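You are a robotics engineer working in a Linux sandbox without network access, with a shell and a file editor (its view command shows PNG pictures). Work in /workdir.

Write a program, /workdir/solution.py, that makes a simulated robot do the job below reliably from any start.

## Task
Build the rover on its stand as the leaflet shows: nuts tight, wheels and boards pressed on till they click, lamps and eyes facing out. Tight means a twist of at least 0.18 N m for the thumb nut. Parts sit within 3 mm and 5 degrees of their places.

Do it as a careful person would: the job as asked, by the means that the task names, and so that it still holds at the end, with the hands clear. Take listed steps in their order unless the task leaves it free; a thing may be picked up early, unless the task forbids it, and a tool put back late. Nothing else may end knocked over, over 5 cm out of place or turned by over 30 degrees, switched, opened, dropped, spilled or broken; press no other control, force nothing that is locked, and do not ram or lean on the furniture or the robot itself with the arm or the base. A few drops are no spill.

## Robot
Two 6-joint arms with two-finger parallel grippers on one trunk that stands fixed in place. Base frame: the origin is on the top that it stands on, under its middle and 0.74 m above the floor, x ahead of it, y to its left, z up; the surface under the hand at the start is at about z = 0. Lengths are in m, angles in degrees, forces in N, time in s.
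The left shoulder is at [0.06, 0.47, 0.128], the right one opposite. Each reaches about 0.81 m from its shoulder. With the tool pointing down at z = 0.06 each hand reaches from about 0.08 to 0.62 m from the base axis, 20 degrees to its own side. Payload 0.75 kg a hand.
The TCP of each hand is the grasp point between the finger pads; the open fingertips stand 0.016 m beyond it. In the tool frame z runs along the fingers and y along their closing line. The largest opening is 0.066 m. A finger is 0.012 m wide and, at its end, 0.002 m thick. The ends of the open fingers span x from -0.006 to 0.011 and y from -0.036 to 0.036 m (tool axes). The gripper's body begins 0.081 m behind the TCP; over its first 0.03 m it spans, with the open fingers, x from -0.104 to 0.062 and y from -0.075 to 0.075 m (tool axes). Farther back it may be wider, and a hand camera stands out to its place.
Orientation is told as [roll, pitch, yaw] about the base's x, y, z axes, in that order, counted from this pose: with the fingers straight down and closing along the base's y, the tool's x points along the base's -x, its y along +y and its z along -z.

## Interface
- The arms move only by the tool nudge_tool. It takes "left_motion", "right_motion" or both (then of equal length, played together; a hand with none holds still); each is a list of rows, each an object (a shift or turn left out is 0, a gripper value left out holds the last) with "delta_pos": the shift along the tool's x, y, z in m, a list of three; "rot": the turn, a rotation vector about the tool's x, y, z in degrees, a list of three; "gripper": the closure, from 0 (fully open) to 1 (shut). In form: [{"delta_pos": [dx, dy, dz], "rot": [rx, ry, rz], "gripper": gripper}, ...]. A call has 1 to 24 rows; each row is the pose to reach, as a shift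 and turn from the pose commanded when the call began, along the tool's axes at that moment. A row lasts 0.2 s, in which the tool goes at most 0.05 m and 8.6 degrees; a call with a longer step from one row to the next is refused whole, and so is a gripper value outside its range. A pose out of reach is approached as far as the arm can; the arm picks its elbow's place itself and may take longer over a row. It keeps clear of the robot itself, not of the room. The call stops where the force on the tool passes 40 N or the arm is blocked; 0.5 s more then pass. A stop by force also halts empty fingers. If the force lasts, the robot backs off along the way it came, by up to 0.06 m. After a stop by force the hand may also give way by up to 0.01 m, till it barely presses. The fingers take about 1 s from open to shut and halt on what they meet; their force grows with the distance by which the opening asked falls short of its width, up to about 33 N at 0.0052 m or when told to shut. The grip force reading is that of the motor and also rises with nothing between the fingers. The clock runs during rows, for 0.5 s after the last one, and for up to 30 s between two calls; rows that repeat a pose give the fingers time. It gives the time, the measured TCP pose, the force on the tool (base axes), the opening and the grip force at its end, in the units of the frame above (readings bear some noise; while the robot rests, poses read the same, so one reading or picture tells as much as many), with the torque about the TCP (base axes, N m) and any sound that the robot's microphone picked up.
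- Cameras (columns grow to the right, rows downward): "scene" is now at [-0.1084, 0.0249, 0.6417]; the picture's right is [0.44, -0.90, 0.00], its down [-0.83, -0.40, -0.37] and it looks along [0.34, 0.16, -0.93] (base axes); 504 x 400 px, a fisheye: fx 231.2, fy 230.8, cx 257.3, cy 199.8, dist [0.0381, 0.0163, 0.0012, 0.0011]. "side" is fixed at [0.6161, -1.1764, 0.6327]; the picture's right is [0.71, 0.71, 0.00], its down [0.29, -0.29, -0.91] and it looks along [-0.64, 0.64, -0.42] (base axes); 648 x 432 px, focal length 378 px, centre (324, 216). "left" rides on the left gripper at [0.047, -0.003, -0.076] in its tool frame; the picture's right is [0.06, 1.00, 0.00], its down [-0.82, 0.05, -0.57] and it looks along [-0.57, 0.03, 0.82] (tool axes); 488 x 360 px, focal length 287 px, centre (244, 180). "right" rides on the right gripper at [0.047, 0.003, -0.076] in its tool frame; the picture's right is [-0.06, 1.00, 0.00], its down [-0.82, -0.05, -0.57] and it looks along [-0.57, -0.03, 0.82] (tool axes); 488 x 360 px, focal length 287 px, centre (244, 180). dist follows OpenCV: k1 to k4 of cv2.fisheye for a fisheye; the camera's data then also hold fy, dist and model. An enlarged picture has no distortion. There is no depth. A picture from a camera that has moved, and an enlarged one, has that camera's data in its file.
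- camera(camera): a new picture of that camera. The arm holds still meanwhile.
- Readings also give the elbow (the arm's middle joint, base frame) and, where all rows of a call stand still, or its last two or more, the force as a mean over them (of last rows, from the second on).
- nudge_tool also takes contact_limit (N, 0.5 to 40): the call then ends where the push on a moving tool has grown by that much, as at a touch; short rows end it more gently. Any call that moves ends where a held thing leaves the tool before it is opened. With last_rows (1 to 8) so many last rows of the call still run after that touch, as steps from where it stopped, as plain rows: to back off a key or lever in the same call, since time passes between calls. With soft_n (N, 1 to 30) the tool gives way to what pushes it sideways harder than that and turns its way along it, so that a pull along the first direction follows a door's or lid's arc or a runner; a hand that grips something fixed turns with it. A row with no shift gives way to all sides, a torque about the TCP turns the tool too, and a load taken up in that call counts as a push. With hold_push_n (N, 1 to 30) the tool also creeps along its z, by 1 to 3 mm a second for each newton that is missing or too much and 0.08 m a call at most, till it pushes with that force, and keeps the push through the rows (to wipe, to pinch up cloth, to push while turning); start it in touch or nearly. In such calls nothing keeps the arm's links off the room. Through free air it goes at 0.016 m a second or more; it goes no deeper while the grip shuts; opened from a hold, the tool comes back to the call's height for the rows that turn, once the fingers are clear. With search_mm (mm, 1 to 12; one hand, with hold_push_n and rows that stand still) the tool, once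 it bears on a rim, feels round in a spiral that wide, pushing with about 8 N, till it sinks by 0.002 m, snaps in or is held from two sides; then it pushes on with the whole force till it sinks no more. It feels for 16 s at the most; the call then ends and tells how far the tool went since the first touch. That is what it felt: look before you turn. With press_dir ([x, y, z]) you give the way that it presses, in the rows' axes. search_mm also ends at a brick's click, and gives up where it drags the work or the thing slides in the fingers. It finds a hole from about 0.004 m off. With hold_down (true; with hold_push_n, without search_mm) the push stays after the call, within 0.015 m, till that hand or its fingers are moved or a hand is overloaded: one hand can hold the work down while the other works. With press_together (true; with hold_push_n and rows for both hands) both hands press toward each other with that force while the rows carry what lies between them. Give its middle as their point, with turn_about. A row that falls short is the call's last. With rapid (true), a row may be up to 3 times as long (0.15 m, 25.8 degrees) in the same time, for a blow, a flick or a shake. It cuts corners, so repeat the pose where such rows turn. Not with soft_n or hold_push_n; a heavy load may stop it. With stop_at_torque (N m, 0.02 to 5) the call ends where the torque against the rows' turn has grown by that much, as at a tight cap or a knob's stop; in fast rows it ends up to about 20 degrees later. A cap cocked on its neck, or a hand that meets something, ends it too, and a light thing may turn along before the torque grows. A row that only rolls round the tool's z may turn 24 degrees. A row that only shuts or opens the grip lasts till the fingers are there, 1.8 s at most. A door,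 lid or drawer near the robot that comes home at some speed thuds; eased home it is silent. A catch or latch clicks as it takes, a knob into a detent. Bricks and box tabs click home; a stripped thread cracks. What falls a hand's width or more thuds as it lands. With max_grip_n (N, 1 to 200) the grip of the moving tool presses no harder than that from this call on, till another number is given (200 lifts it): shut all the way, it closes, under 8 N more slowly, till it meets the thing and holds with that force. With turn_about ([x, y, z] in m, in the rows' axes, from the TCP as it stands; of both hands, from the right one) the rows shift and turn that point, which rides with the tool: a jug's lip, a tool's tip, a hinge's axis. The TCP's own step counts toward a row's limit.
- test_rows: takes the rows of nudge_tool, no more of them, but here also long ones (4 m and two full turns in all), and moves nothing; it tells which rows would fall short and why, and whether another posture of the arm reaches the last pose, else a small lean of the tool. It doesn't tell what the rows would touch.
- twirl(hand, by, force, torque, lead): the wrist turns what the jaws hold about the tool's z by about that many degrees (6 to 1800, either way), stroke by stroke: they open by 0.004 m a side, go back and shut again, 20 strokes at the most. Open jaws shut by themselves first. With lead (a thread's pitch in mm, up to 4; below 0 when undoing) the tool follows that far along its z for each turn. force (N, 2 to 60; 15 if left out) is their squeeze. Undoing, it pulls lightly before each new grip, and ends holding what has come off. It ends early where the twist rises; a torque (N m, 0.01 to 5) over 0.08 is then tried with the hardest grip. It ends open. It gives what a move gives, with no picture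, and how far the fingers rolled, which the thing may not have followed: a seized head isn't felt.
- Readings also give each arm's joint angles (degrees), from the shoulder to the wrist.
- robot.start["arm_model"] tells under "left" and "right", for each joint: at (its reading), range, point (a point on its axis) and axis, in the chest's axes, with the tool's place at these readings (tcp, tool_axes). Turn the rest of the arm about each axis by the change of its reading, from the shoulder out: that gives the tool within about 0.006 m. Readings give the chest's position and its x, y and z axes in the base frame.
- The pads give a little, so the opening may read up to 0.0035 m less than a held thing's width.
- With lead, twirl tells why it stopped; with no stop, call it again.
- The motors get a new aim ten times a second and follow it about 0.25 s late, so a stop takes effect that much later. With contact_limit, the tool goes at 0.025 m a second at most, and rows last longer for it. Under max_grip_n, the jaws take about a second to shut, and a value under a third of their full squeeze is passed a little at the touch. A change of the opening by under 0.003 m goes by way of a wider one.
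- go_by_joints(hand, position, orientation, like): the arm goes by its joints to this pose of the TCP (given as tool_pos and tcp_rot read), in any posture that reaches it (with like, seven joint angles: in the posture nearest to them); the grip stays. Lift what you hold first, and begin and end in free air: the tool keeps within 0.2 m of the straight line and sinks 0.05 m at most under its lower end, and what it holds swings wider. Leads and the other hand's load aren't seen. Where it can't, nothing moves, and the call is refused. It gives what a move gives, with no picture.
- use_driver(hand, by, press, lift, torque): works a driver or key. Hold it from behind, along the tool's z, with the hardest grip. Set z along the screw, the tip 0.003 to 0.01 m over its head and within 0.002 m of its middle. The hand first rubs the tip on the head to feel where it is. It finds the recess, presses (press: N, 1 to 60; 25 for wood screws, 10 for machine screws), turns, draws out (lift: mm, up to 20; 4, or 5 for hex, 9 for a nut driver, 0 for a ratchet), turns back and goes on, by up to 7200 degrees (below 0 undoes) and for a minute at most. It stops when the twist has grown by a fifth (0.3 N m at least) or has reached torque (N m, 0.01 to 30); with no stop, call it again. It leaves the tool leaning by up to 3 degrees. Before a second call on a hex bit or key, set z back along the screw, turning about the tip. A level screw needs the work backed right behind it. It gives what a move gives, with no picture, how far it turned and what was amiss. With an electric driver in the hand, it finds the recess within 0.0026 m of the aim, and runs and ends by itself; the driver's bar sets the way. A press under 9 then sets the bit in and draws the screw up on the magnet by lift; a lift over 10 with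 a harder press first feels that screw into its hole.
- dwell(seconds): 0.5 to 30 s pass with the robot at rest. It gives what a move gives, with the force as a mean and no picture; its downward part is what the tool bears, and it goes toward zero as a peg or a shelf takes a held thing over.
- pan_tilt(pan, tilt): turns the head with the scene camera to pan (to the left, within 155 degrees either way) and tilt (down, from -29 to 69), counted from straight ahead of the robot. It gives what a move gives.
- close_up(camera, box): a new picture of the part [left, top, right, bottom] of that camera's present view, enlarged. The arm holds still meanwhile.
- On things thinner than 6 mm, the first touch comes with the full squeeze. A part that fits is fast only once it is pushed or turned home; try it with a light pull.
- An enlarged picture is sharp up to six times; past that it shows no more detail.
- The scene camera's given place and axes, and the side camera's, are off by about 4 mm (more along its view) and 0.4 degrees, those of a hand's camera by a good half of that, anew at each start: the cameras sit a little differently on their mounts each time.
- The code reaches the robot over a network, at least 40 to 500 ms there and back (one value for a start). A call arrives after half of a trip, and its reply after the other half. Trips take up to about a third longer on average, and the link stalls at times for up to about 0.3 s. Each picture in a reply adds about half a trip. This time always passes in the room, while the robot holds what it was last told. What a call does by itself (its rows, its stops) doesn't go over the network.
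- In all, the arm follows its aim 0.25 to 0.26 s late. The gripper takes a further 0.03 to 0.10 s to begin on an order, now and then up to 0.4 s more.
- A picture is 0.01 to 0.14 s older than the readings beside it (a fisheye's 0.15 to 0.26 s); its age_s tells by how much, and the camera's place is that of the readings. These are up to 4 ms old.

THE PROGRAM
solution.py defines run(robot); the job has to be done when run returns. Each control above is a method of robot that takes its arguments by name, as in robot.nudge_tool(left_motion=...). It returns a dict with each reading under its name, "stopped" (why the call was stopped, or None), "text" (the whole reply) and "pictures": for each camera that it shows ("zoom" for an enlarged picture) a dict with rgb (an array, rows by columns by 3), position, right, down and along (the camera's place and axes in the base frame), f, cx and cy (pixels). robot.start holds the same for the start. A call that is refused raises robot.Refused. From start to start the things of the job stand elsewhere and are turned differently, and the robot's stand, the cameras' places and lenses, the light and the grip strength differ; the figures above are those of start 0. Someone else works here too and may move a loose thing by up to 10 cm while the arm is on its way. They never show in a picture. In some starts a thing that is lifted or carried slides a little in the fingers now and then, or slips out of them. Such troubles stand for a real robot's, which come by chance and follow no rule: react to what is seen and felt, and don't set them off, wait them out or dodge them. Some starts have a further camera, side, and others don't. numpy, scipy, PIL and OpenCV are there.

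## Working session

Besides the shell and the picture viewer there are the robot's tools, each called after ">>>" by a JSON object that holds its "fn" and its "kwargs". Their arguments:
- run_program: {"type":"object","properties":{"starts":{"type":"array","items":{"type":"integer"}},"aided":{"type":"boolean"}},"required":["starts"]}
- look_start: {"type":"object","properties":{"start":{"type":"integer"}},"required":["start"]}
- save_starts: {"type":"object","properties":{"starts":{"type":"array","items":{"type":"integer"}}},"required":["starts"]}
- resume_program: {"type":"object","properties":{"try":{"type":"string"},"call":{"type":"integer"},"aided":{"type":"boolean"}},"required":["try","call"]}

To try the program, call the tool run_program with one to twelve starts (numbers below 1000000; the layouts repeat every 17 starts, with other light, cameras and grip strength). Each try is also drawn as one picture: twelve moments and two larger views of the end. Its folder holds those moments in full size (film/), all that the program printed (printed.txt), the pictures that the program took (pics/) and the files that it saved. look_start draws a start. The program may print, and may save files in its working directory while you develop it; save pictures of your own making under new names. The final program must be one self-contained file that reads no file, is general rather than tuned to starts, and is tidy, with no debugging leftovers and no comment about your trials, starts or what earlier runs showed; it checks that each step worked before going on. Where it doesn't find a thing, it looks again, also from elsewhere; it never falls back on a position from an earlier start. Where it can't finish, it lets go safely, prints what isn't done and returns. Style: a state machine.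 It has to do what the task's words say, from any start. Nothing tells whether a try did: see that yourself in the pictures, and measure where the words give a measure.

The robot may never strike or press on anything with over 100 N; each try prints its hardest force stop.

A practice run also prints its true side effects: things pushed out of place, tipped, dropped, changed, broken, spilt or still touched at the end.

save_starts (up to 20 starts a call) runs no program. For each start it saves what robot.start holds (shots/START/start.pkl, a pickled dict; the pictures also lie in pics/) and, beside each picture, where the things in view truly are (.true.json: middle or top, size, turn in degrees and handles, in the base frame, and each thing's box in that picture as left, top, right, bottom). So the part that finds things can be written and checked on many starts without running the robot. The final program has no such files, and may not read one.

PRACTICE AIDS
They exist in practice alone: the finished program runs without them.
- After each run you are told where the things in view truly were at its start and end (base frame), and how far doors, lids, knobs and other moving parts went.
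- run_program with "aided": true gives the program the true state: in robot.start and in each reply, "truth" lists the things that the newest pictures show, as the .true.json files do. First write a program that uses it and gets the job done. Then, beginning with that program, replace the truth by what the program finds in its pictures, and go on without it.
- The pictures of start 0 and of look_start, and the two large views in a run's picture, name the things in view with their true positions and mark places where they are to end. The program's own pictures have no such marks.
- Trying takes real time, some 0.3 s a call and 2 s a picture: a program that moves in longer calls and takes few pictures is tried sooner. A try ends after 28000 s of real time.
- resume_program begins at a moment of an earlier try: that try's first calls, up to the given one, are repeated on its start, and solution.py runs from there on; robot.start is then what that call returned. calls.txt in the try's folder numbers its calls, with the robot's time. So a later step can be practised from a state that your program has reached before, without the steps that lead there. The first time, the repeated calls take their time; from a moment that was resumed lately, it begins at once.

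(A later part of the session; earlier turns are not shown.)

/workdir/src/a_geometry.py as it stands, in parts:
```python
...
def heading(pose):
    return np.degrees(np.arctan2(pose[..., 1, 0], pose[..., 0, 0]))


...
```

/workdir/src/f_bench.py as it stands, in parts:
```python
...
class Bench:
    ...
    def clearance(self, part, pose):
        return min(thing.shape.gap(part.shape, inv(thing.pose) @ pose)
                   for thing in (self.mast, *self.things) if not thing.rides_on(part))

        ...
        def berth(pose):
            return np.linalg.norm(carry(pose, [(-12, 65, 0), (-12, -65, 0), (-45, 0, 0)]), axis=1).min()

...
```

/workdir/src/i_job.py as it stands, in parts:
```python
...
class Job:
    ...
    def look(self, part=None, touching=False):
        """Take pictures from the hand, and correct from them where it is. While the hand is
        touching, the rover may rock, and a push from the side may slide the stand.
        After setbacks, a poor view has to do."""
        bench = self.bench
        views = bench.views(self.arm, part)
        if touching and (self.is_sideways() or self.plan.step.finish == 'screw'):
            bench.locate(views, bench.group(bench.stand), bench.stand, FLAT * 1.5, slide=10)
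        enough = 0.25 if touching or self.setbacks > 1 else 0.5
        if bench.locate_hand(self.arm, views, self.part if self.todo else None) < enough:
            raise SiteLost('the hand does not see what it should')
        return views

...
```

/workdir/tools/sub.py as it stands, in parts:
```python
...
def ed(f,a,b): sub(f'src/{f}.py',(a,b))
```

```bash
cd /workdir; cat src/f_bench.py; cat dev/cramp.py
```

```text
# ---------------------------------------------------------------- the bench

FLAT = np.array([1, 1, 0, 0, 0, 1.0])  # the ways in which a resting thing can move


@dataclass
class Guess:
    """Where a part may be: `rise` higher than thought and turned by `tilt` about x and y, give or take `doubt`
    along and about each axis. To be believed, a guess has to meet more of the part's edges by the share `handicap`."""

    doubt: tuple
    handicap: float = 0.0
    rise: float = 0.0
    tilt: tuple = (0, 0)


UNMOVED = (Guess((0.7, 0.7, 0.1, 0.1, 0.1, 1)),)
RESTING = Guess((2, 2, 0.3, 0.2, 0.2, 3)), Guess((5, 5, 0.5, 1, 1, 10), 0.1)
FALLEN = Guess((4, 4, 0.5, 1, 1, 8)), Guess((4, 4, 5, 12, 12, 8), 0.15)
LEANING = (*UNMOVED, *(Guess((3, 3, 3, 12, 12, 5), 0.15, 2, 25 * turn(z=angle)[:2, 0]) for angle in range(0, 360, 60)))
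GRIPPED = Guess((0.7, 0.4, 0.15, 0.3, 0.7, 0.7)), Guess((2.5, 0.5, 0.5, 1, 1, 1), 0.1)
SEATED = (*UNMOVED, *(Guess((3, 3, 3, 6, 6, 6), 0.13, rise) for rise in (0, 4)))
PERCHED = (*UNMOVED, *(Guess((3, 3, 3, 6, 6, 6), 0.03, rise) for rise in (0, 4)))
CARRIED = (Guess((0.12, 0.3, 0.5, 0.3, 0.8, 0.5)),
           *(Guess((0.2, 0.3, 1.2, 0.3, 0.8, 0.5), 0.05, rise) for rise in (-1.5, -3.5, -6)),
           *(Guess((0.2, 0.3, 1.5, 0.3, 0.8, 0.5), 0.12, rise) for rise in (2.5, 6, 11, 16)),
           Guess((2.5, 0.5, 2, 1, 0.8, 1), 0.12),
           *(Guess((2, 0.5, 2, 1, 8, 1), 0.3, tilt=(0, nod)) for nod in (-12, 12)))


def fisheye_pixel(picture, point):
    x, y, z = carry(inv(camera_pose(picture)), point)
    angle = np.arctan2(np.hypot(x, y), z)
    radius = angle * (1 + picture['dist'] @ angle ** np.array([2, 4, 6, 8])) / np.hypot(x, y)
    return np.array([picture['cx'] + picture['f'] * radius * x, picture['cy'] + picture['fy'] * radius * y])


def grid(x, y, z, pitch):
    xs, ys = np.meshgrid(np.arange(*x, float(pitch)), np.arange(*y, float(pitch)), indexing='ij')
    return np.stack([xs, ys, np.full_like(xs, z)], axis=-1)


def grown(mask, by):
    return cv2.dilate(mask.astype(np.uint8), np.ones((2 * by + 1,) * 2, np.uint8)) > 0


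def tints(image):
    """Brightness and two colour differences, which count for more."""
    return image.astype(np.float32) @ np.array([[0.33, 1, 0.75], [0.33, -1, 0.75], [0.33, 0, -1.5]], np.float32)


class Chart:
    """The pictures taken from the place of the first, drawn as a map of a level plane."""

    def __init__(self, views, x, y, height, pitch):
        self.eye, self.height, self.pitch = views[0].camera.pose[:3, 3], height, pitch
        self.points = grid(x, y, height, pitch)
        self.image, best = np.zeros(self.points.shape) + WOOD, np.full(self.points.shape[:2], np.inf)
        self.interest = np.ones(best.shape, np.float32)
        for view in views:
            pixels = view.project(self.points)[0]
            off_centre = np.abs(pixels - view.centre).max(-1)
            better = view.contains(pixels, 0) & (off_centre < best) & (norm(view.camera.pose[:3, 3] - self.eye) < 5)
            blurred = cv2.GaussianBlur(view.smooth, (0, 0), 0.4 * pitch)
            self.image[better], best[better] = view.sample(pixels, blurred)[better], off_centre[better]

    def paint(self, bodies, points):
        """Which points of the plane the bodies cover, and with what colour."""
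        _, which, _, colour = cast(bodies, self.eye, unit(points.reshape(-1, 3) - self.eye))
        return (which >= 0).reshape(points.shape[:2]), np.nan_to_num(colour, nan=120).reshape(points.shape)

    def blank(self, bodies):
        """Paint things that are already found out of the map."""
        inside = grown(self.paint(bodies, self.points)[0], 2)
        ring = grown(inside, 4) & ~inside
        if ring.any():
            self.image[inside] = np.median(self.image[ring], axis=0)

    def compare(self, earlier, bodies):
        """Lose interest in what looks as on an earlier map, unless one of the bodies lay there."""
        change = np.linalg.norm(cv2.GaussianBlur(tints(self.image - earlier.image), (0, 0), 1), axis=-1)
        self.interest[:] = np.maximum(np.clip(change / 10 - 0.5, 0, 1), self.paint(bodies, self.points)[0])

    def match(self, bodies, ground, reach):
        """How much the bodies look like the map at best, and the shift within `reach` that takes them there."""
        corners = np.vstack([body.corners for body in bodies]) - self.eye
        corners = self.eye + corners * (self.height - self.eye[2]) / corners[:, 2:]
        x, y = zip(corners.min(0)[:2] - 4 * self.pitch, corners.max(0)[:2] + 4 * self.pitch)
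        points = grid(x, y, self.height, self.pitch)[:len(self.points), :self.points.shape[1]]
        covered, colour = self.paint(bodies, points)
        portrait = cv2.GaussianBlur(tints(np.where(covered[..., None], colour, ground)), (0, 0), 0.7)
        score = cv2.matchTemplate(tints(self.image), portrait, cv2.TM_CCOEFF_NORMED, mask=np.uint8(grown(covered, 3)))
        interest = cv2.matchTemplate(self.interest, np.float32(covered / covered.sum()), cv2.TM_CCORR)
        score = np.where(np.abs(score) < 1, score, 0) * interest
        shifts = self.points[:len(score), :score.shape[1]] - points[0, 0]
        score = np.where(np.linalg.norm(shifts, axis=-1) < reach, score, -1)
        return score.max(), shift(*shifts.reshape(-1, 3)[score.argmax()])


class Bench:
    """What stands where, as the cameras tell it."""

    AREA = (-140, 420), (-520, 520)
    LOOSE = 'chassis', 'left motor', 'right motor', 'deck'  # they carry other parts, and have play in their seats

    def __init__(self, link, arms):
        self.link, self.arms = link, arms
        self.table = Body('table', shape=Shape(Solid((-200, 600), (-600, 600), (-200, 0), WOOD, weight=0), spacing=50))
        self.head = Body('scene')
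        self.mast = Body('foot of the mast', shape=Shape(rod(0, 0, 46, (0, 60), GREY), spacing=6))
        self.stand = Body('stand', shape=stand_shape())
        self.trays, self.parts = [], []
        for name, (shape, parts) in PACKING.items():
            self.trays.append(Body(name, shape=shape))
            self.parts += [Body(key, self.trays[-1], place, form) for key, (form, place) in parts.items()]
        self.sites = [*self.trays, self.stand]
        self.things = [*self.sites, *self.parts]
        self.scene = [self.table, *self.things]
        self.named = {thing.name: thing for thing in self.things}
        self.first_views, self.first_parts, self.missing = [], [], set()

    def group(self, base):
        return [thing for thing in self.things if thing.rides_on(base)]

    def site_of(self, thing):
        return next(site for site in self.sites if thing.rides_on(site))

    def site_near(self, point):
        return min(self.sites, key=lambda site: site.shape.distance(carry(inv(site.pose), [point]), 1e3))

    def packed(self, part):
        """Where a part lay in its tray."""
        return next(self.named[tray].pose @ parts[part.name][1]
                    for tray, (_, parts) in PACKING.items() if part.name in parts)

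    def top(self, site):
        return max(thing.corners[:, 2].max() for thing in self.group(site))

    def ground(self, spot):
        """The height of the table or of a tray's floor."""
        return TRAY_FLOOR * any(tray.shape.distance(carry(inv(tray.pose), [[*spot, 1]]), 1) < 0 for tray in self.trays)

    # How far a step has got

    def seat(self, step):
        return self.named[step.base].pose @ step.seat

    def way(self, step):
        return self.named[step.base].pose[:3, :3] @ step.way

    def short(self, step):
        """How far the part still has to go."""
        return dot((self.seat(step) - self.named[step.part].pose)[:3, 3], self.way(step))

    def is_within(self, step, short):
        """Whether the part is in line with its seat, turned as it should be, and at most this far short of it."""
        seat, pose, way = self.seat(step), self.named[step.part].pose, self.way(step)
        turns = np.array([untwist(pose @ like @ inv(seat))[3:] for like in step.likes])
        turned = np.linalg.norm(np.cross(turns, way) if step.is_round else turns, axis=1).min()
        return turned < 4 and norm(np.cross((pose - seat)[:3, 3], way)) < 2.5 and -2 < self.short(step) < short

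    def is_entered(self, step):
        return self.is_within(step, max(2.5, step.entry - 2.5))

    def is_home(self, step):
        return self.is_within(step, 2)

    # From the head

    def overview(self, points=((120, 270, 0), (120, 0, 0), (120, -270, 0))):
        """Enlarged pictures from the head around points, and the head's pose as it is told."""
        wide = self.link.call('camera', camera='scene')['pictures']['scene']
        views = []
        for point in points:
            middle = np.clip(fisheye_pixel(wide, point), 66, np.array(wide['rgb'].shape[1::-1]) - 66)
            box = [int(v) for v in (*(middle - 66), *(middle + 66))]
            picture = self.link.call('close_up', camera='scene', box=box)['pictures']['zoom']
            views.append(View(picture, Body('zoom', self.head, inv(camera_pose(wide)) @ camera_pose(picture))))
        return views, camera_pose(wide)

    def chart(self, views):
        """A map of the whole bench without the robot's mast."""
        chart = Chart(views, *self.AREA, 8, 4)
        chart.blank([self.mast])
        return chart

    def sweep(self, site, chart, reach, most):
        """Shift a site within `reach`, and turn it by up to `most`, to where it looks most like the map.
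        The stand shines, so that the table is darker beside it."""
        ground = np.multiply(WOOD, 0.8 if site is self.stand else 1)
        for angles in np.arange(-most, most, 9), np.arange(-6, 7, 2):
            first, tried = site.pose, []
            for angle in angles:
                site.pose = first @ turn(z=angle)
                score, move = chart.match(self.group(site), ground, reach)
                tried.append((score, move @ site.pose))
            site.pose, reach = max(tried, key=itemgetter(0))[1], 30

    def survey(self):
        """Find both trays and the stand. Tells whether all three are sure."""
        views, self.head.pose = self.overview()
        chart = self.chart(views)
        for site in self.sites:
            site.pose = shift(*np.mean(self.AREA, axis=1))
            self.sweep(site, chart, np.inf, 90 if site is self.stand else 180)
            chart.blank(self.group(site))
            Fit(views, self.group(site), [self.table, *self.group(site)], {site: FLAT * 5}, (8, 4))
        free = {self.head: [4, 4, 6, 0.4, 0.4, 0.4], **{site: FLAT * 50 for site in self.sites}}
        fit = Fit(views, self.things, self.scene, free, (5, 3))
        self.first_views = views
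        self.first_parts = [Body(part.name, None, part.pose, part.shape) for part in self.parts]
        return all(fit.match(self.group(site))[0] > 0.45 for site in self.sites)

    def refind(self, site):
        """See whether a tray or the stand has been moved. The last millimetres are left to the hands."""
        chart, before = self.chart(self.overview()[0]), site.pose
        for other in self.sites:
            if other is not site:
                chart.blank(self.group(other))
        self.sweep(site, chart, 160, 63)
        fit = self.locate(self.overview([site.middle])[0], self.group(site), site, FLAT * 5,
                          [np.eye(4), inv(site.pose) @ before], 10)
        self.missing = self.missing - {site} if fit.match()[0] > 0.45 else self.missing | {site}
        if site in self.missing or norm(untwist(inv(before) @ site.pose)) < 4:
            site.pose = before
        for arm in self.arms:
            if site in arm.sites:
                arm.sites[site].unsettle(site.pose[:3, 3], 3, 1)
                arm.known.discard(site)

    # From a hand

    def views(self, arm, part=None):
        """A picture from a hand's camera, and an enlarged one of a small part."""
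        wide = self.link.call('camera', camera=arm.side)['pictures'][arm.side]
        views = [View(wide, arm.camera, arm.fingers)]
        if part is not None and part.shape.size < LARGE:
            size = 2 * views[0].centre + 1
            half = size / (5.2 if part.shape.size < 45 else 3.8)
            middle = np.clip(views[0].project(part.middle)[0], half, size - half)
            box = [int(v) for v in (*(middle - half), *(middle + half))]
            picture = self.link.call('close_up', camera=arm.side, box=box)['pictures']['zoom']
            zoom = Body('zoom', arm.camera, inv(camera_pose(wide)) @ camera_pose(picture))
            views.append(View(picture, zoom, arm.fingers))
        return views

    def locate(self, views, bodies, mover, doubt, offsets=(np.eye(4),), slide=0):
        """Fit `mover` from each offset in turn till one is good, and keep the best."""
        first, wide, tried = mover.local, [view for view in views if view.f < 1.5 * views[0].f], []
        for offset in offsets:
            mover.local = first @ offset
            fit = Fit(wide, bodies, self.scene, {mover: doubt}, (12, 6, 4) if slide > 20 else (6, 4), slide)
            tried.append((fit.match()[0], mover.local))
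            if tried[-1][0] > 0.72:
                break
        mover.local = max(tried, key=itemgetter(0))[1]
        return Fit(views, bodies, self.scene, {mover: doubt}, (5, 3))

    def locate_part(self, views, part, guesses):
        """Correct where a part is, with what rides on it, by the best of the guesses. Their doubts hold
        for the pads that hold the part, or else for level axes through its middle. Gives the share of
        its edges that were met, less the handicap."""
        base = mover = part.parent
        if all(base is not arm.pads for arm in self.arms):
            mover = Body('middle', local=shift(*part.middle))
        part.attach(mover)
        first, best = mover.pose, (-1, mover.pose)
        for guess in guesses:
            if best[0] < 0.98 - guess.handicap:
                mover.pose = shift(z=guess.rise) @ first @ turn(*guess.tilt)
                slide = (0, 8, 22)[np.searchsorted([0.5, 2], max(guess.doubt[:3]))]
                share = self.locate(views, self.group(part), mover, guess.doubt, slide=slide).match()[0]
                best = max(best, (share - guess.handicap, mover.pose), key=itemgetter(0))
        share, mover.pose = best
        part.attach(base)
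        return share

    def locate_hand(self, arm, views, but=None):
        """Correct where a hand is from what its camera sees of its site. Gives the share of the
        site's edges that were met; one part may be left out of that."""
        doubt = 1.3 * arm.calibration.doubt(arm.joints) + [0.3, 0.3, 0.1, 0.03, 0.03, 0.1]
        offsets = [twist(doubt * [0, 0, up, 0, 0, about]) for up in (0, 0.6, -0.6) for about in (0, 0.8, -0.8)]
        sure, group = doubt[:3].max() < 1.5, self.group(arm.site)
        fit = self.locate(views, group, arm.hand, doubt, offsets[:1] if sure else offsets,
                          0 if sure else np.clip(4 * doubt[:3].max(), 10, 50))
        if arm.site is self.stand and fit.match()[0] > 0.4:
            play = {part: FLAT * 0.25 for part in group if part.name in self.LOOSE and part is not but}
            fit = Fit(views, group, self.scene, {arm.hand: doubt, **play}, (5, 3))
        share, seen = fit.match([thing for thing in group if not thing.rides_on(but)])
        share = max(share, fit.match()[0])
        if share > 0.5:
            arm.calibration.learn(arm.joints, arm.hand.pose, 2 * fit.covariance[:6, :6])
        arm.note(arm.reply)
        return share if seen > 40 else 1.0

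    def locate_camera(self, arm):
        """Correct how a camera sits on its hand from the open fingers. Tells whether they were seen."""
        arm.set_opening(Arm.OPEN + 0.15)
        views = self.views(arm, Body('gap', arm.hand, shape=Shape(Solid(span(5), span(Arm.OPEN / 2), span(5), ANY))))
        Fit(views[:1], arm.fingers, [], {arm.camera: [3, 3, 3, 0.01, 0.01, 0.2]}, (14, 8, 4), slide=20)
        return Fit(views, arm.fingers, [], {arm.camera: [3, 3, 3, 0.05, 0.05, 0.2]}, (6, 4, 3)).match()[0] > 0.6

    # Lost parts

    def candidates(self, part, views, centre, radius, pitch, before):
        """Scored poses in which a part may lie within a radius of a point, the likeliest first.
        It is a little likelier to stand upright, and to be turned as in the pose `before`."""
        reach = radius + 0.75 * part.shape.size
        plane = span(min(reach, 330), centre[0]), span(reach, centre[1]), centre[2], pitch
        chart, found = Chart(views, *plane), []
        if views[0].camera.rides_on(self.head):
            chart.compare(Chart(self.first_views, *plane), self.first_parts)
        others = [other for other in self.parts if other is not part]
        fit = Fit(views, others, [self.table, *self.sites, *others], {part: FLAT}, (4,))
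        for other in others:
            if fit.match([other])[0] > 0.35 and (not other.rides_on(self.stand) or other.shape.size == part.shape.size):
                chart.blank([other])
        for score, pose in self.lookalikes(part, chart, centre, radius, heading(before)):
            for part.pose in self.landings(part, pose, chart.eye):
                share = self.locate_part(views, part, FALLEN)
                seen = sum(Edges(view, [part], self.scene).weight.sum() for view in views)
                sunk = max(0, self.ground(part.middle[:2]) - part.shape.lowest(part.pose) - 2)
                odds = (1 + 0.05 * (lean(part.pose) < 30) + 0.07 * (norm(untwist(inv(before) @ part.pose)[3:]) < 50)
                        + 0.25 * self.label(part, views)) / (1 + (sunk / 6) ** 2)
                found.append((share * np.sqrt(score) * (seen / 100) ** 0.2 * odds, part.pose))
        return distinct(found, part.shape, 20, 360)

    def lookalikes(self, part, chart, centre, radius, first_angle):
        """For each way in which a part can lie, the scored poses in which it looks most like the map."""
        rests, scored = [part.pose], []
        for rest in np.eye(4), *part.shape.resting_poses():
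            if all(norm((rest - other)[2, :3]) > 0.06 for other in rests):
                rests.append(turn(z=first_angle) @ rest)
        for rest in rests:
            rough = []
            for angle, ground in product(range(0, 360, 12), (GREY, WOOD)):
                part.pose = turn(z=angle) @ rest
                part.pose = shift(*centre - part.middle) @ part.pose
                score, move = chart.match([part], ground, radius)
                rough.append((max(score, 0) + 0.02 * (angle == 0), move @ part.pose))
            scored += distinct(rough, part.shape, 12, 50)[:5]
        best = max(score for score, _ in scored)
        return [(score, pose) for score, pose in scored if score > 0.5 * best]

    def landings(self, part, pose, eye):
        """The pose, shifted along the line of sight till the part first touches something, till it reaches what
        lies behind its middle, and down to the ground. Where a part may be let in, also the pose itself."""
        middle = carry(pose, part.shape.middle)
        ray, others = unit(middle - eye), [thing for thing in self.scene if not thing.rides_on(part)]
        behind = eye[2] + ray[2] * cast(others, eye, ray[None])[0][0]
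        lowest = self.ground(middle[:2]) - part.shape.lowest(pose)
        low = behind - part.shape.lowest(pose) if behind > 15 else lowest
        rises = [next((rise for rise in low + np.arange(40, 0, -2)
                       if self.clearance(part, shift(*ray * (rise - 2) / ray[2]) @ pose) < -0.7), low)]
        for rise in [low, lowest, 0] if behind > 15 and middle[2] > 30 else [low, lowest]:
            if min(abs(rise - other) for other in rises) > 3:
                rises.append(rise)
        return [shift(*ray * rise / ray[2]) @ pose for rise in rises]

    def label(self, part, views):
        """1 if the views show the print on the battery's top, -1 if that face is plain, else 0."""
        if part.shape is not BATTERY:
            return 0
        points, contrasts = carry(part.pose, grid(span(20), span(10), BATTERY.hi[2], 1)), []
        for view in views:
            eye, pixels = view.camera.pose[:3, 3], view.project(points)[0]
            rays = unit(points.reshape(-1, 3) - eye)
            seen = (rays @ part.pose[:3, 2] < -0.3) & view.contains(pixels, 2).ravel()
            seen &= cast([part, *self.scene, *view.fingers], eye, rays)[1] == 0
            if seen.mean() > 0.6:
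                red = np.log(view.sample(pixels)[..., 0] + 10)
                contrasts.append(np.median(np.abs(red - cv2.GaussianBlur(red, (0, 0), 3)).ravel()[seen]))
        return int(np.sign(max(contrasts) - 0.06)) if contrasts else 0

    # Room

    def room(self, arm, pose, opening, but=None):
        """The room that a hand would have at a pose, leaving out a part and what rides on it."""
        pieces = [(arm.hand.shape, pose)]
        pieces += [(finger.shape, pose @ shift(y=s * opening / 2)) for finger, s in zip(arm.fingers, (1, -1))]
        return min(thing.shape.gap(shape, inv(thing.pose) @ place)
                   for thing in self.scene if not thing.rides_on(but) for shape, place in pieces)

    def is_free(self, part, pose):
        """Whether a part could be set down at a pose."""
        return self.clearance(part, shift(z=3) @ pose) > 2.5

    def clearance(self, part, pose):
        return min(thing.shape.gap(part.shape, inv(thing.pose) @ pose)
                   for thing in (self.mast, *self.things) if not thing.rides_on(part))

    def roomier(self):
        """If the bare stand leaves a hand too little room between the mast and the rover's sides or front,
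        the best free pose for it that is only 40 mm away and turned by 20 degrees at most."""
        def berth(pose):
            return np.linalg.norm(carry(pose, [(-12, 65, 0), (-12, -65, 0), (-45, 0, 0)]), axis=1).min()

        if self.group(self.stand) != [self.stand] or berth(self.stand.pose) > 85:
            return None
        poses = [shift(*40 * turn(z=way)[:2, 0]) @ self.stand.pose @ turn(z=angle)
                 for way, angle in product(range(-90, 91, 10), (0, -10, 10, -20, 20))]
        return max((pose for pose in poses if self.clearance(self.stand, pose) > 4), key=berth, default=None)

    def hang(self, arm, pose):
        """How far below the fingertips the hand or what it holds would reach at a pose, with some to spare."""
        held = [thing for thing in (arm.hand, *self.things) if thing.rides_on(arm.hand)]
        move = pose @ inv(arm.hand.pose)
        lowest = min(carry(move, thing.corners)[:, 2].min() - 0.1 * thing.shape.size for thing in held)
        return max(0, pose[2, 3] - lowest)

    def travel_height(self, arm, goal):
        """How high the fingertips must go to pass over all things on the way to a pose."""
        way = np.linspace(arm.hand.pose[:2, 3], goal[:2, 3], 12)
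        tops = [thing.corners[:, 2].max() for thing in self.things if not thing.rides_on(arm.hand)
                and np.linalg.norm(way[:, None] - thing.corners[:, :2], axis=-1).min() < 130]
        return max(tops, default=0) + max(self.hang(arm, arm.hand.pose), self.hang(arm, goal)) + 20


def distinct(scored, shape, apart, turned):
    """Scored poses of a shape, best first, without those that are much like a better one."""
    kept = []
    for score, pose in sorted(scored, key=itemgetter(0), reverse=True):
        if all(norm(carry(pose - other, shape.middle)) > apart or norm(untwist(inv(other) @ pose)[3:]) > turned
               for _, other in kept):
            kept.append((score, pose))
    return kept
from lib import *
LAY=[(175,-45,4),(144,-21,-11),(198,-36,-34),(176,-10,4),(192,20,11),(153,-48,-7),(157,-38,31),(199,23,-11),(159,20,19),(188,-49,-8),(196,0,15),(198,17,-12),(168,-39,20),(161,-36,18),(180,4,-7),(177,8,7),(194,-44,1)]
def berth(pose): return np.linalg.norm(carry(pose,[(-12,65,0),(-12,-65,0),(-45,0,0)]),axis=1).min()
if __name__=='__main__':
    B=Bench(None,[]);B.trays[0].pose=shift(175,290);B.trays[1].pose=shift(140,-200);rng=np.random.default_rng(0);out=[];n=0
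    for i in range(1500):
        x,y,h=LAY[i%17];d=rng.uniform(50,100);a=rng.uniform(0,6.28);B.stand.pose=p=shift(x+d*np.cos(a),y+d*np.sin(a))@turn(z=h+rng.uniform(-15,15))
        if B.clearance(B.stand,p)<=0.01: continue
        n+=1
        if berth(p)<=85:
            g=B.roomier();out.append((-1 if g is None else round(berth(g)),round(berth(p)),*p[:2,3].round(),heading(p).round(),*([] if g is None else [*g[:2,3].round(),heading(g).round()])))
    print(n,len(out));out.sort()
    for o in out[:12]+out[12::12]: print(*map(int,o))
```

```bash
cd /workdir; cat tools/sub.py; cat > /tmp/e.py <<'EOF'
from sub import ed
ed('../src/i_job.py','''        After setbacks, a poor view has to do."""''','''        After setbacks, a poor view has to do, unless the head has missed the site too."""''')
ed('../src/i_job.py','''        enough = 0.25 if touching or self.setbacks > 1 else 0.5''','''        enough = 0.25 if touching or (self.setbacks > 1 and self.arm.site not in bench.missing) else 0.5''')
ed('../src/f_bench.py','''        return max((pose for pose in poses if self.clearance(self.stand, pose) > 4), key=berth, default=None)''',
'''        return max((pose for pose in poses if self.clearance(self.stand, pose) > 4), default=None,
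                   key=lambda pose: min(berth(pose), 115) - 0.3 * abs(heading(pose)))''')
EOF
cd tools; PYTHONPATH=. python3 /tmp/e.py; cd ../dev; time python3 cramp.py; cat harness.py
```

```text
def sub(p,*pairs):
    p='/workdir/'+p;s=open(p).read()
    for a,b in pairs:
        assert a in s,(p,a);s=s.replace(a,b)
    open(p,'w').write(s)
def between(p,a,b,new):
    p='/workdir/'+p;s=open(p).read();i=s.index(a);j=s.index(b,i+1) if b else len(s);open(p,'w').write(s[:i]+new+s[j:])
def ed(f,a,b): sub(f'src/{f}.py',(a,b))
928 43
114 57 77 -90 16 116 -97 -4
114 57 93 -74 27 132 -81 7
117 61 105 -67 35 144 -74 15
118 73 114 -31 -14 149 -51 6
118 77 112 46 32 152 39 42
119 74 118 10 3 156 24 -17
121 75 117 24 5 152 44 -15
121 75 117 28 11 152 48 -9
122 75 106 56 19 141 76 -1
122 75 119 6 10 159 -1 30
122 76 112 -43 -27 152 -50 -47
123 76 116 30 7 151 50 -13
123 76 120 1 7 160 -5 27
125 80 116 46 20 151 66 0
129 84 125 -20 8 164 -13 28
# development wrapper: logs states, moves and fits; saves overlays and checkpoints for resume_program
import lib,traceback
from lib import *
G=type('G',(),dict(n=0,clock=0.,robot=None,job=None,k=0,f=None,truth=None,quiet=False))
def say(*a):
    if G.f is None: G.f=open('log.txt','a')
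    print(f'{G.n:4d} {G.clock:6.0f}',*[' '.join(str(x).split()) for x in a],file=G.f,flush=True)
SKIP=('left_','right_','clock','chest','head pan','left joints','right joints','truth')
def wrapper(): return W
class Wrap:
    def __reduce__(s): return (wrapper,())
    def __getattr__(s,n):
        if n.startswith('__'): raise AttributeError(n)
        if n in('start','Refused'): return getattr(G.robot,n)
        def f(**k):
            G.n+=1
            try: r=getattr(G.robot,n)(**k)
            except G.robot.Refused as e: say('!! refused',n,e);raise
            G.clock=r.get('clock',G.clock)
            if r.get('truth'): G.truth=r['truth']
            if n not in('camera','close_up','test_rows') or 'heard' in r['text']:
                t=[l for l in r['text'].split('\n') if l and not l.startswith(SKIP) and l!='every row is in reach']
                if t: say('  >>',n,' | '.join(t)[:600])
            return r
        return f
W=Wrap()
def hook(cls,name,after):
    old=getattr(cls,name)
    def new(self,*a,**k):
        if G.job is None: return old(self,*a,**k)
        pre=after(self,None,a,k,True);r=old(self,*a,**k);after(self,(r,pre),a,k,False);return r
    setattr(cls,name,new)
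def h_locate(B,r,a,k,before):
    views,bodies,mover=a[:3]
    if before: return mover.local
    fit,first=r;J=G.job;G.k+=1;extra=''
    if G.quiet: return
    if J.todo and J.plan and bodies==[J.part]:
        P=J.part;e=untwist(inv(J.seat())@P.pose);extra=f'| seat {e.round(1)}' if norm(e[:3])<100 else ''
        if P.rides_on(J.arm.hand): extra+=f' hold {untwist(inv(J.arm.hand.pose)@P.pose@J.plan.hold).round(1)}'
    say(f'  fit#{G.k}',mover.name,untwist(inv(first)@mover.local).round(1),'m %.2f/%d'%fit.match(),extra)
    for i,v in enumerate(views):
        if not hasattr(v,'im'): v.im=gam(v.rgb);v.file=f'ov/{G.n-len(views)+1+i:04d}_{J.todo[0].part.replace(" ","-") if J.todo else "end"}_{J.state}.jpg'
    for e in fit.edges:
        for p,b in zip(e.view.project(e.world())[0],e.misses(2.)[1]):
            cv2.circle(e.view.im,tuple((p*16).astype(int).tolist()),11,((0,255,0) if len(bodies)>1 else (0,220,255)) if b>.35 else (255,0,255),-1,cv2.LINE_AA,4)
    for v in views: cv2.imwrite(v.file,v.im[:,:,::-1] if v.camera.rides_on(B.head) else v.im[::-1,::-1,::-1],[1,92])
def h_move(A,r,a,k,before):
    if not before: say('  move',A.side[0],'to',a[0][:3,3].round(),'miss',untwist(inv(a[0])@A.hand.pose).round(1),'F',np.round(A.reply[A.side+'_ft_force']))
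def h_wiggle(A,r,a,k,before):
    if before: return A.hand.pose
    say('  wiggle',a[2],'went',untwist(inv(r[1])@A.hand.pose).round(1),'F',np.round(A.reply[A.side+'_ft_force']))
def h_grip(A,r,a,k,before):
    if before: return A.hand.pose
    say('  grip',a[0],'->',round(A.opening,1),A.reply[A.side+'_finger_force'],'went',untwist(inv(r[1])@A.hand.pose).round(1))
def h_cand(B,r,a,k,before):
    G.quiet=before
    if before: return time.time()
    part,views=a[:2];keep=part.pose
    say('  candidates %.0fs'%(time.time()-r[1]),*[f'{s:.2f} {carry(p,part.shape.middle).round()} {untwist(p)[3:].round()};' for s,p in r[0][:4]])
    pickle.dump((G.job,a),open(f'raw/cand{G.n:04d}.pk','wb'))
    im=gam(views[0].rgb)
    for (s,p),c in zip(r[0],((0,255,0),(0,220,255),(255,0,255))):
        part.pose=p;e=Edges(views[0],[part],[part],3)
        for q in e.pixels: cv2.circle(im,tuple((q*16).astype(int).tolist()),8,c,-1,cv2.LINE_AA,4)
    part.pose=keep;cv2.imwrite(f'ov/{G.n:04d}_cand.jpg',im[:,:,::-1])
hook(Bench,'candidates',h_cand)
_roll=Arm.roll
def roll(a,w,opening,**k):
    try: _roll(a,w,opening,**k)
    finally:
        J=G.job;say('  roll','%.1f'%a.joints[5],'lag',(a.aim-a.joints)[5].round(2),'axis',(carry(a.hand.pose,[2.9,0,0])-J.seat()[:3,3]).round(1),'T',a.reply[a.side+'_wrist_torque'][2],round(a.twist(),2),round(a.opening,1))
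Arm.roll=roll
def _ti(s,*a):
    Exception.__init__(s,*a);say('!! trouble',type(s).__name__,*a)
Trouble.__init__=_ti
def h_refind(B,r,a,k,before):
    if not before: say("  refind",a[0].name,a[0].pose[:3,3].round(1),round(heading(a[0].pose),1))
hook(Bench,'refind',h_refind)
hook(Bench,'locate',h_locate);hook(Arm,'move',h_move);hook(Arm,'travel',h_move);hook(Arm,'wiggle',h_wiggle);hook(Arm,'grip',h_grip)
def setstate(J,s):
    J.__dict__['state']=s
    if G.job is not J: return
    say('==',s,J.todo[0].part if J.todo else '',f'{J.arm.side[0]} yaw {heading(J.part.pose@J.plan.hold):.0f}>{heading(J.seat()@J.plan.hold):.0f} tilt {lean(J.plan.hold):.0f} w {J.plan.width} {J.plan.step.finish if J.is_final() else J.seat()[:3,3].round()}' if s=='approach' else '')
    pickle.dump(J,open(f'ck/{G.n:04d}.pkl','wb'))
    if G.stop and G.stop(J): raise SystemError('stop')
Job.state=property(lambda J:J.__dict__['state'],setstate)
_views=Bench.views
def views(B,arm,*a,**k):
    V=_views(B,arm,*a,**k)
    pickle.dump((arm.side,[(cv2.imencode('.png',v.rgb)[1],v.f,v.centre,v.camera.local) for v in V],{b.name:(b.parent and b.parent.name,b.local) for b in B.things+[arm.pads]},arm.hand.pose,arm.opening,arm.calibration.doubt(arm.joints),G.job.state,G.job.todo and G.job.todo[0].part,G.truth,arm.site and arm.site.name,arm.joints,arm.calibration.state),open(f'raw/{G.n:04d}.pkl','wb'))
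    return V
Bench.views=views
SH={}
for nm,(sh,ps) in PACKING.items(): SH[nm]=sh;SH.update({k:v[0] for k,v in ps.items()})
def getshape(k): return SH.get(k)
Shape.__reduce__=lambda s:(getshape,(next((k for k,v in SH.items() if v is s),None),))
def go(robot,resume=None,prep=None,stop=None):
    G.robot=robot;G.stop=stop;t0=time.time()
    for d in('ov','ck','raw'): os.makedirs(d,exist_ok=True)
    if resume:
        J=pickle.load(open(resume,'rb'));G.n=int(resume[-8:-4]);F=Bench(W,J.arms);J.bench.stand.shape=F.stand.shape;J.bench.table.shape=F.table.shape;J.bench.mast=F.mast
        fin=J.plan and J.todo and J.is_final();J.todo=[t if t.finish=='squeeze' else s for t in J.todo for s in LEAFLET if s.part==t.part]
        if fin: J.plan.step=J.todo[0]
        for a in J.arms:
            a.hand.shape=GRIPPER_BODY
            for f,s in zip(a.fingers,(1,-1)): f.shape=finger_shape(s)
    else: J=Job(W)
    G.job=J
    try:
        if prep: prep(J)
        J.run()
    except Exception as e:
        say('!!',repr(e));G.f.write(traceback.format_exc())
        try:
            W.dwell(seconds=2);r=W.camera(camera='scene');pickle.dump((r,W.camera(camera=J.arm.side)),open('end.pkl','wb'))
        except Exception: pass
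        print('FAILED',J.state,J.todo and J.todo[0].part,repr(e))
    print(f'real {time.time()-t0:.0f} left {len(J.todo)}')Traceback (most recent call last):
  File "/tmp/e.py", line 2, in <module>
    ed('../src/i_job.py','''        After setbacks, a poor view has to do."""''','''        After setbacks, a poor view has to do, unless the head has missed the site too."""''')
    ~~^^^^^^^^^^^^^^^^^^^^^^^^^^^^^^^^^^^^^^^^^^^^^^^^^^^^^^^^^^^^^^^^^^^^^^^^^^^^^^^^^^^^^^^^^^^^^^^^^^^^^^^^^^^^^^^^^^^^^^^^^^^^^^^^^^^^^^^^^^^^^^^^^^^^^^^^^^^^^^^^^^^^^^^^^^^^
  File "/workdir/tools/sub.py", line 8, in ed
    def ed(f,a,b): sub(f'src/{f}.py',(a,b))
                   ~~~^^^^^^^^^^^^^^^^^^^^^
  File "/workdir/tools/sub.py", line 2, in sub
    p='/workdir/'+p;s=open(p).read()
                      ~~~~^^^
FileNotFoundError: [Errno 2] No such file or directory: '/workdir/src/../src/i_job.py.py'

real	0m3.666s
user	0m3.544s
sys	0m0.046s
```

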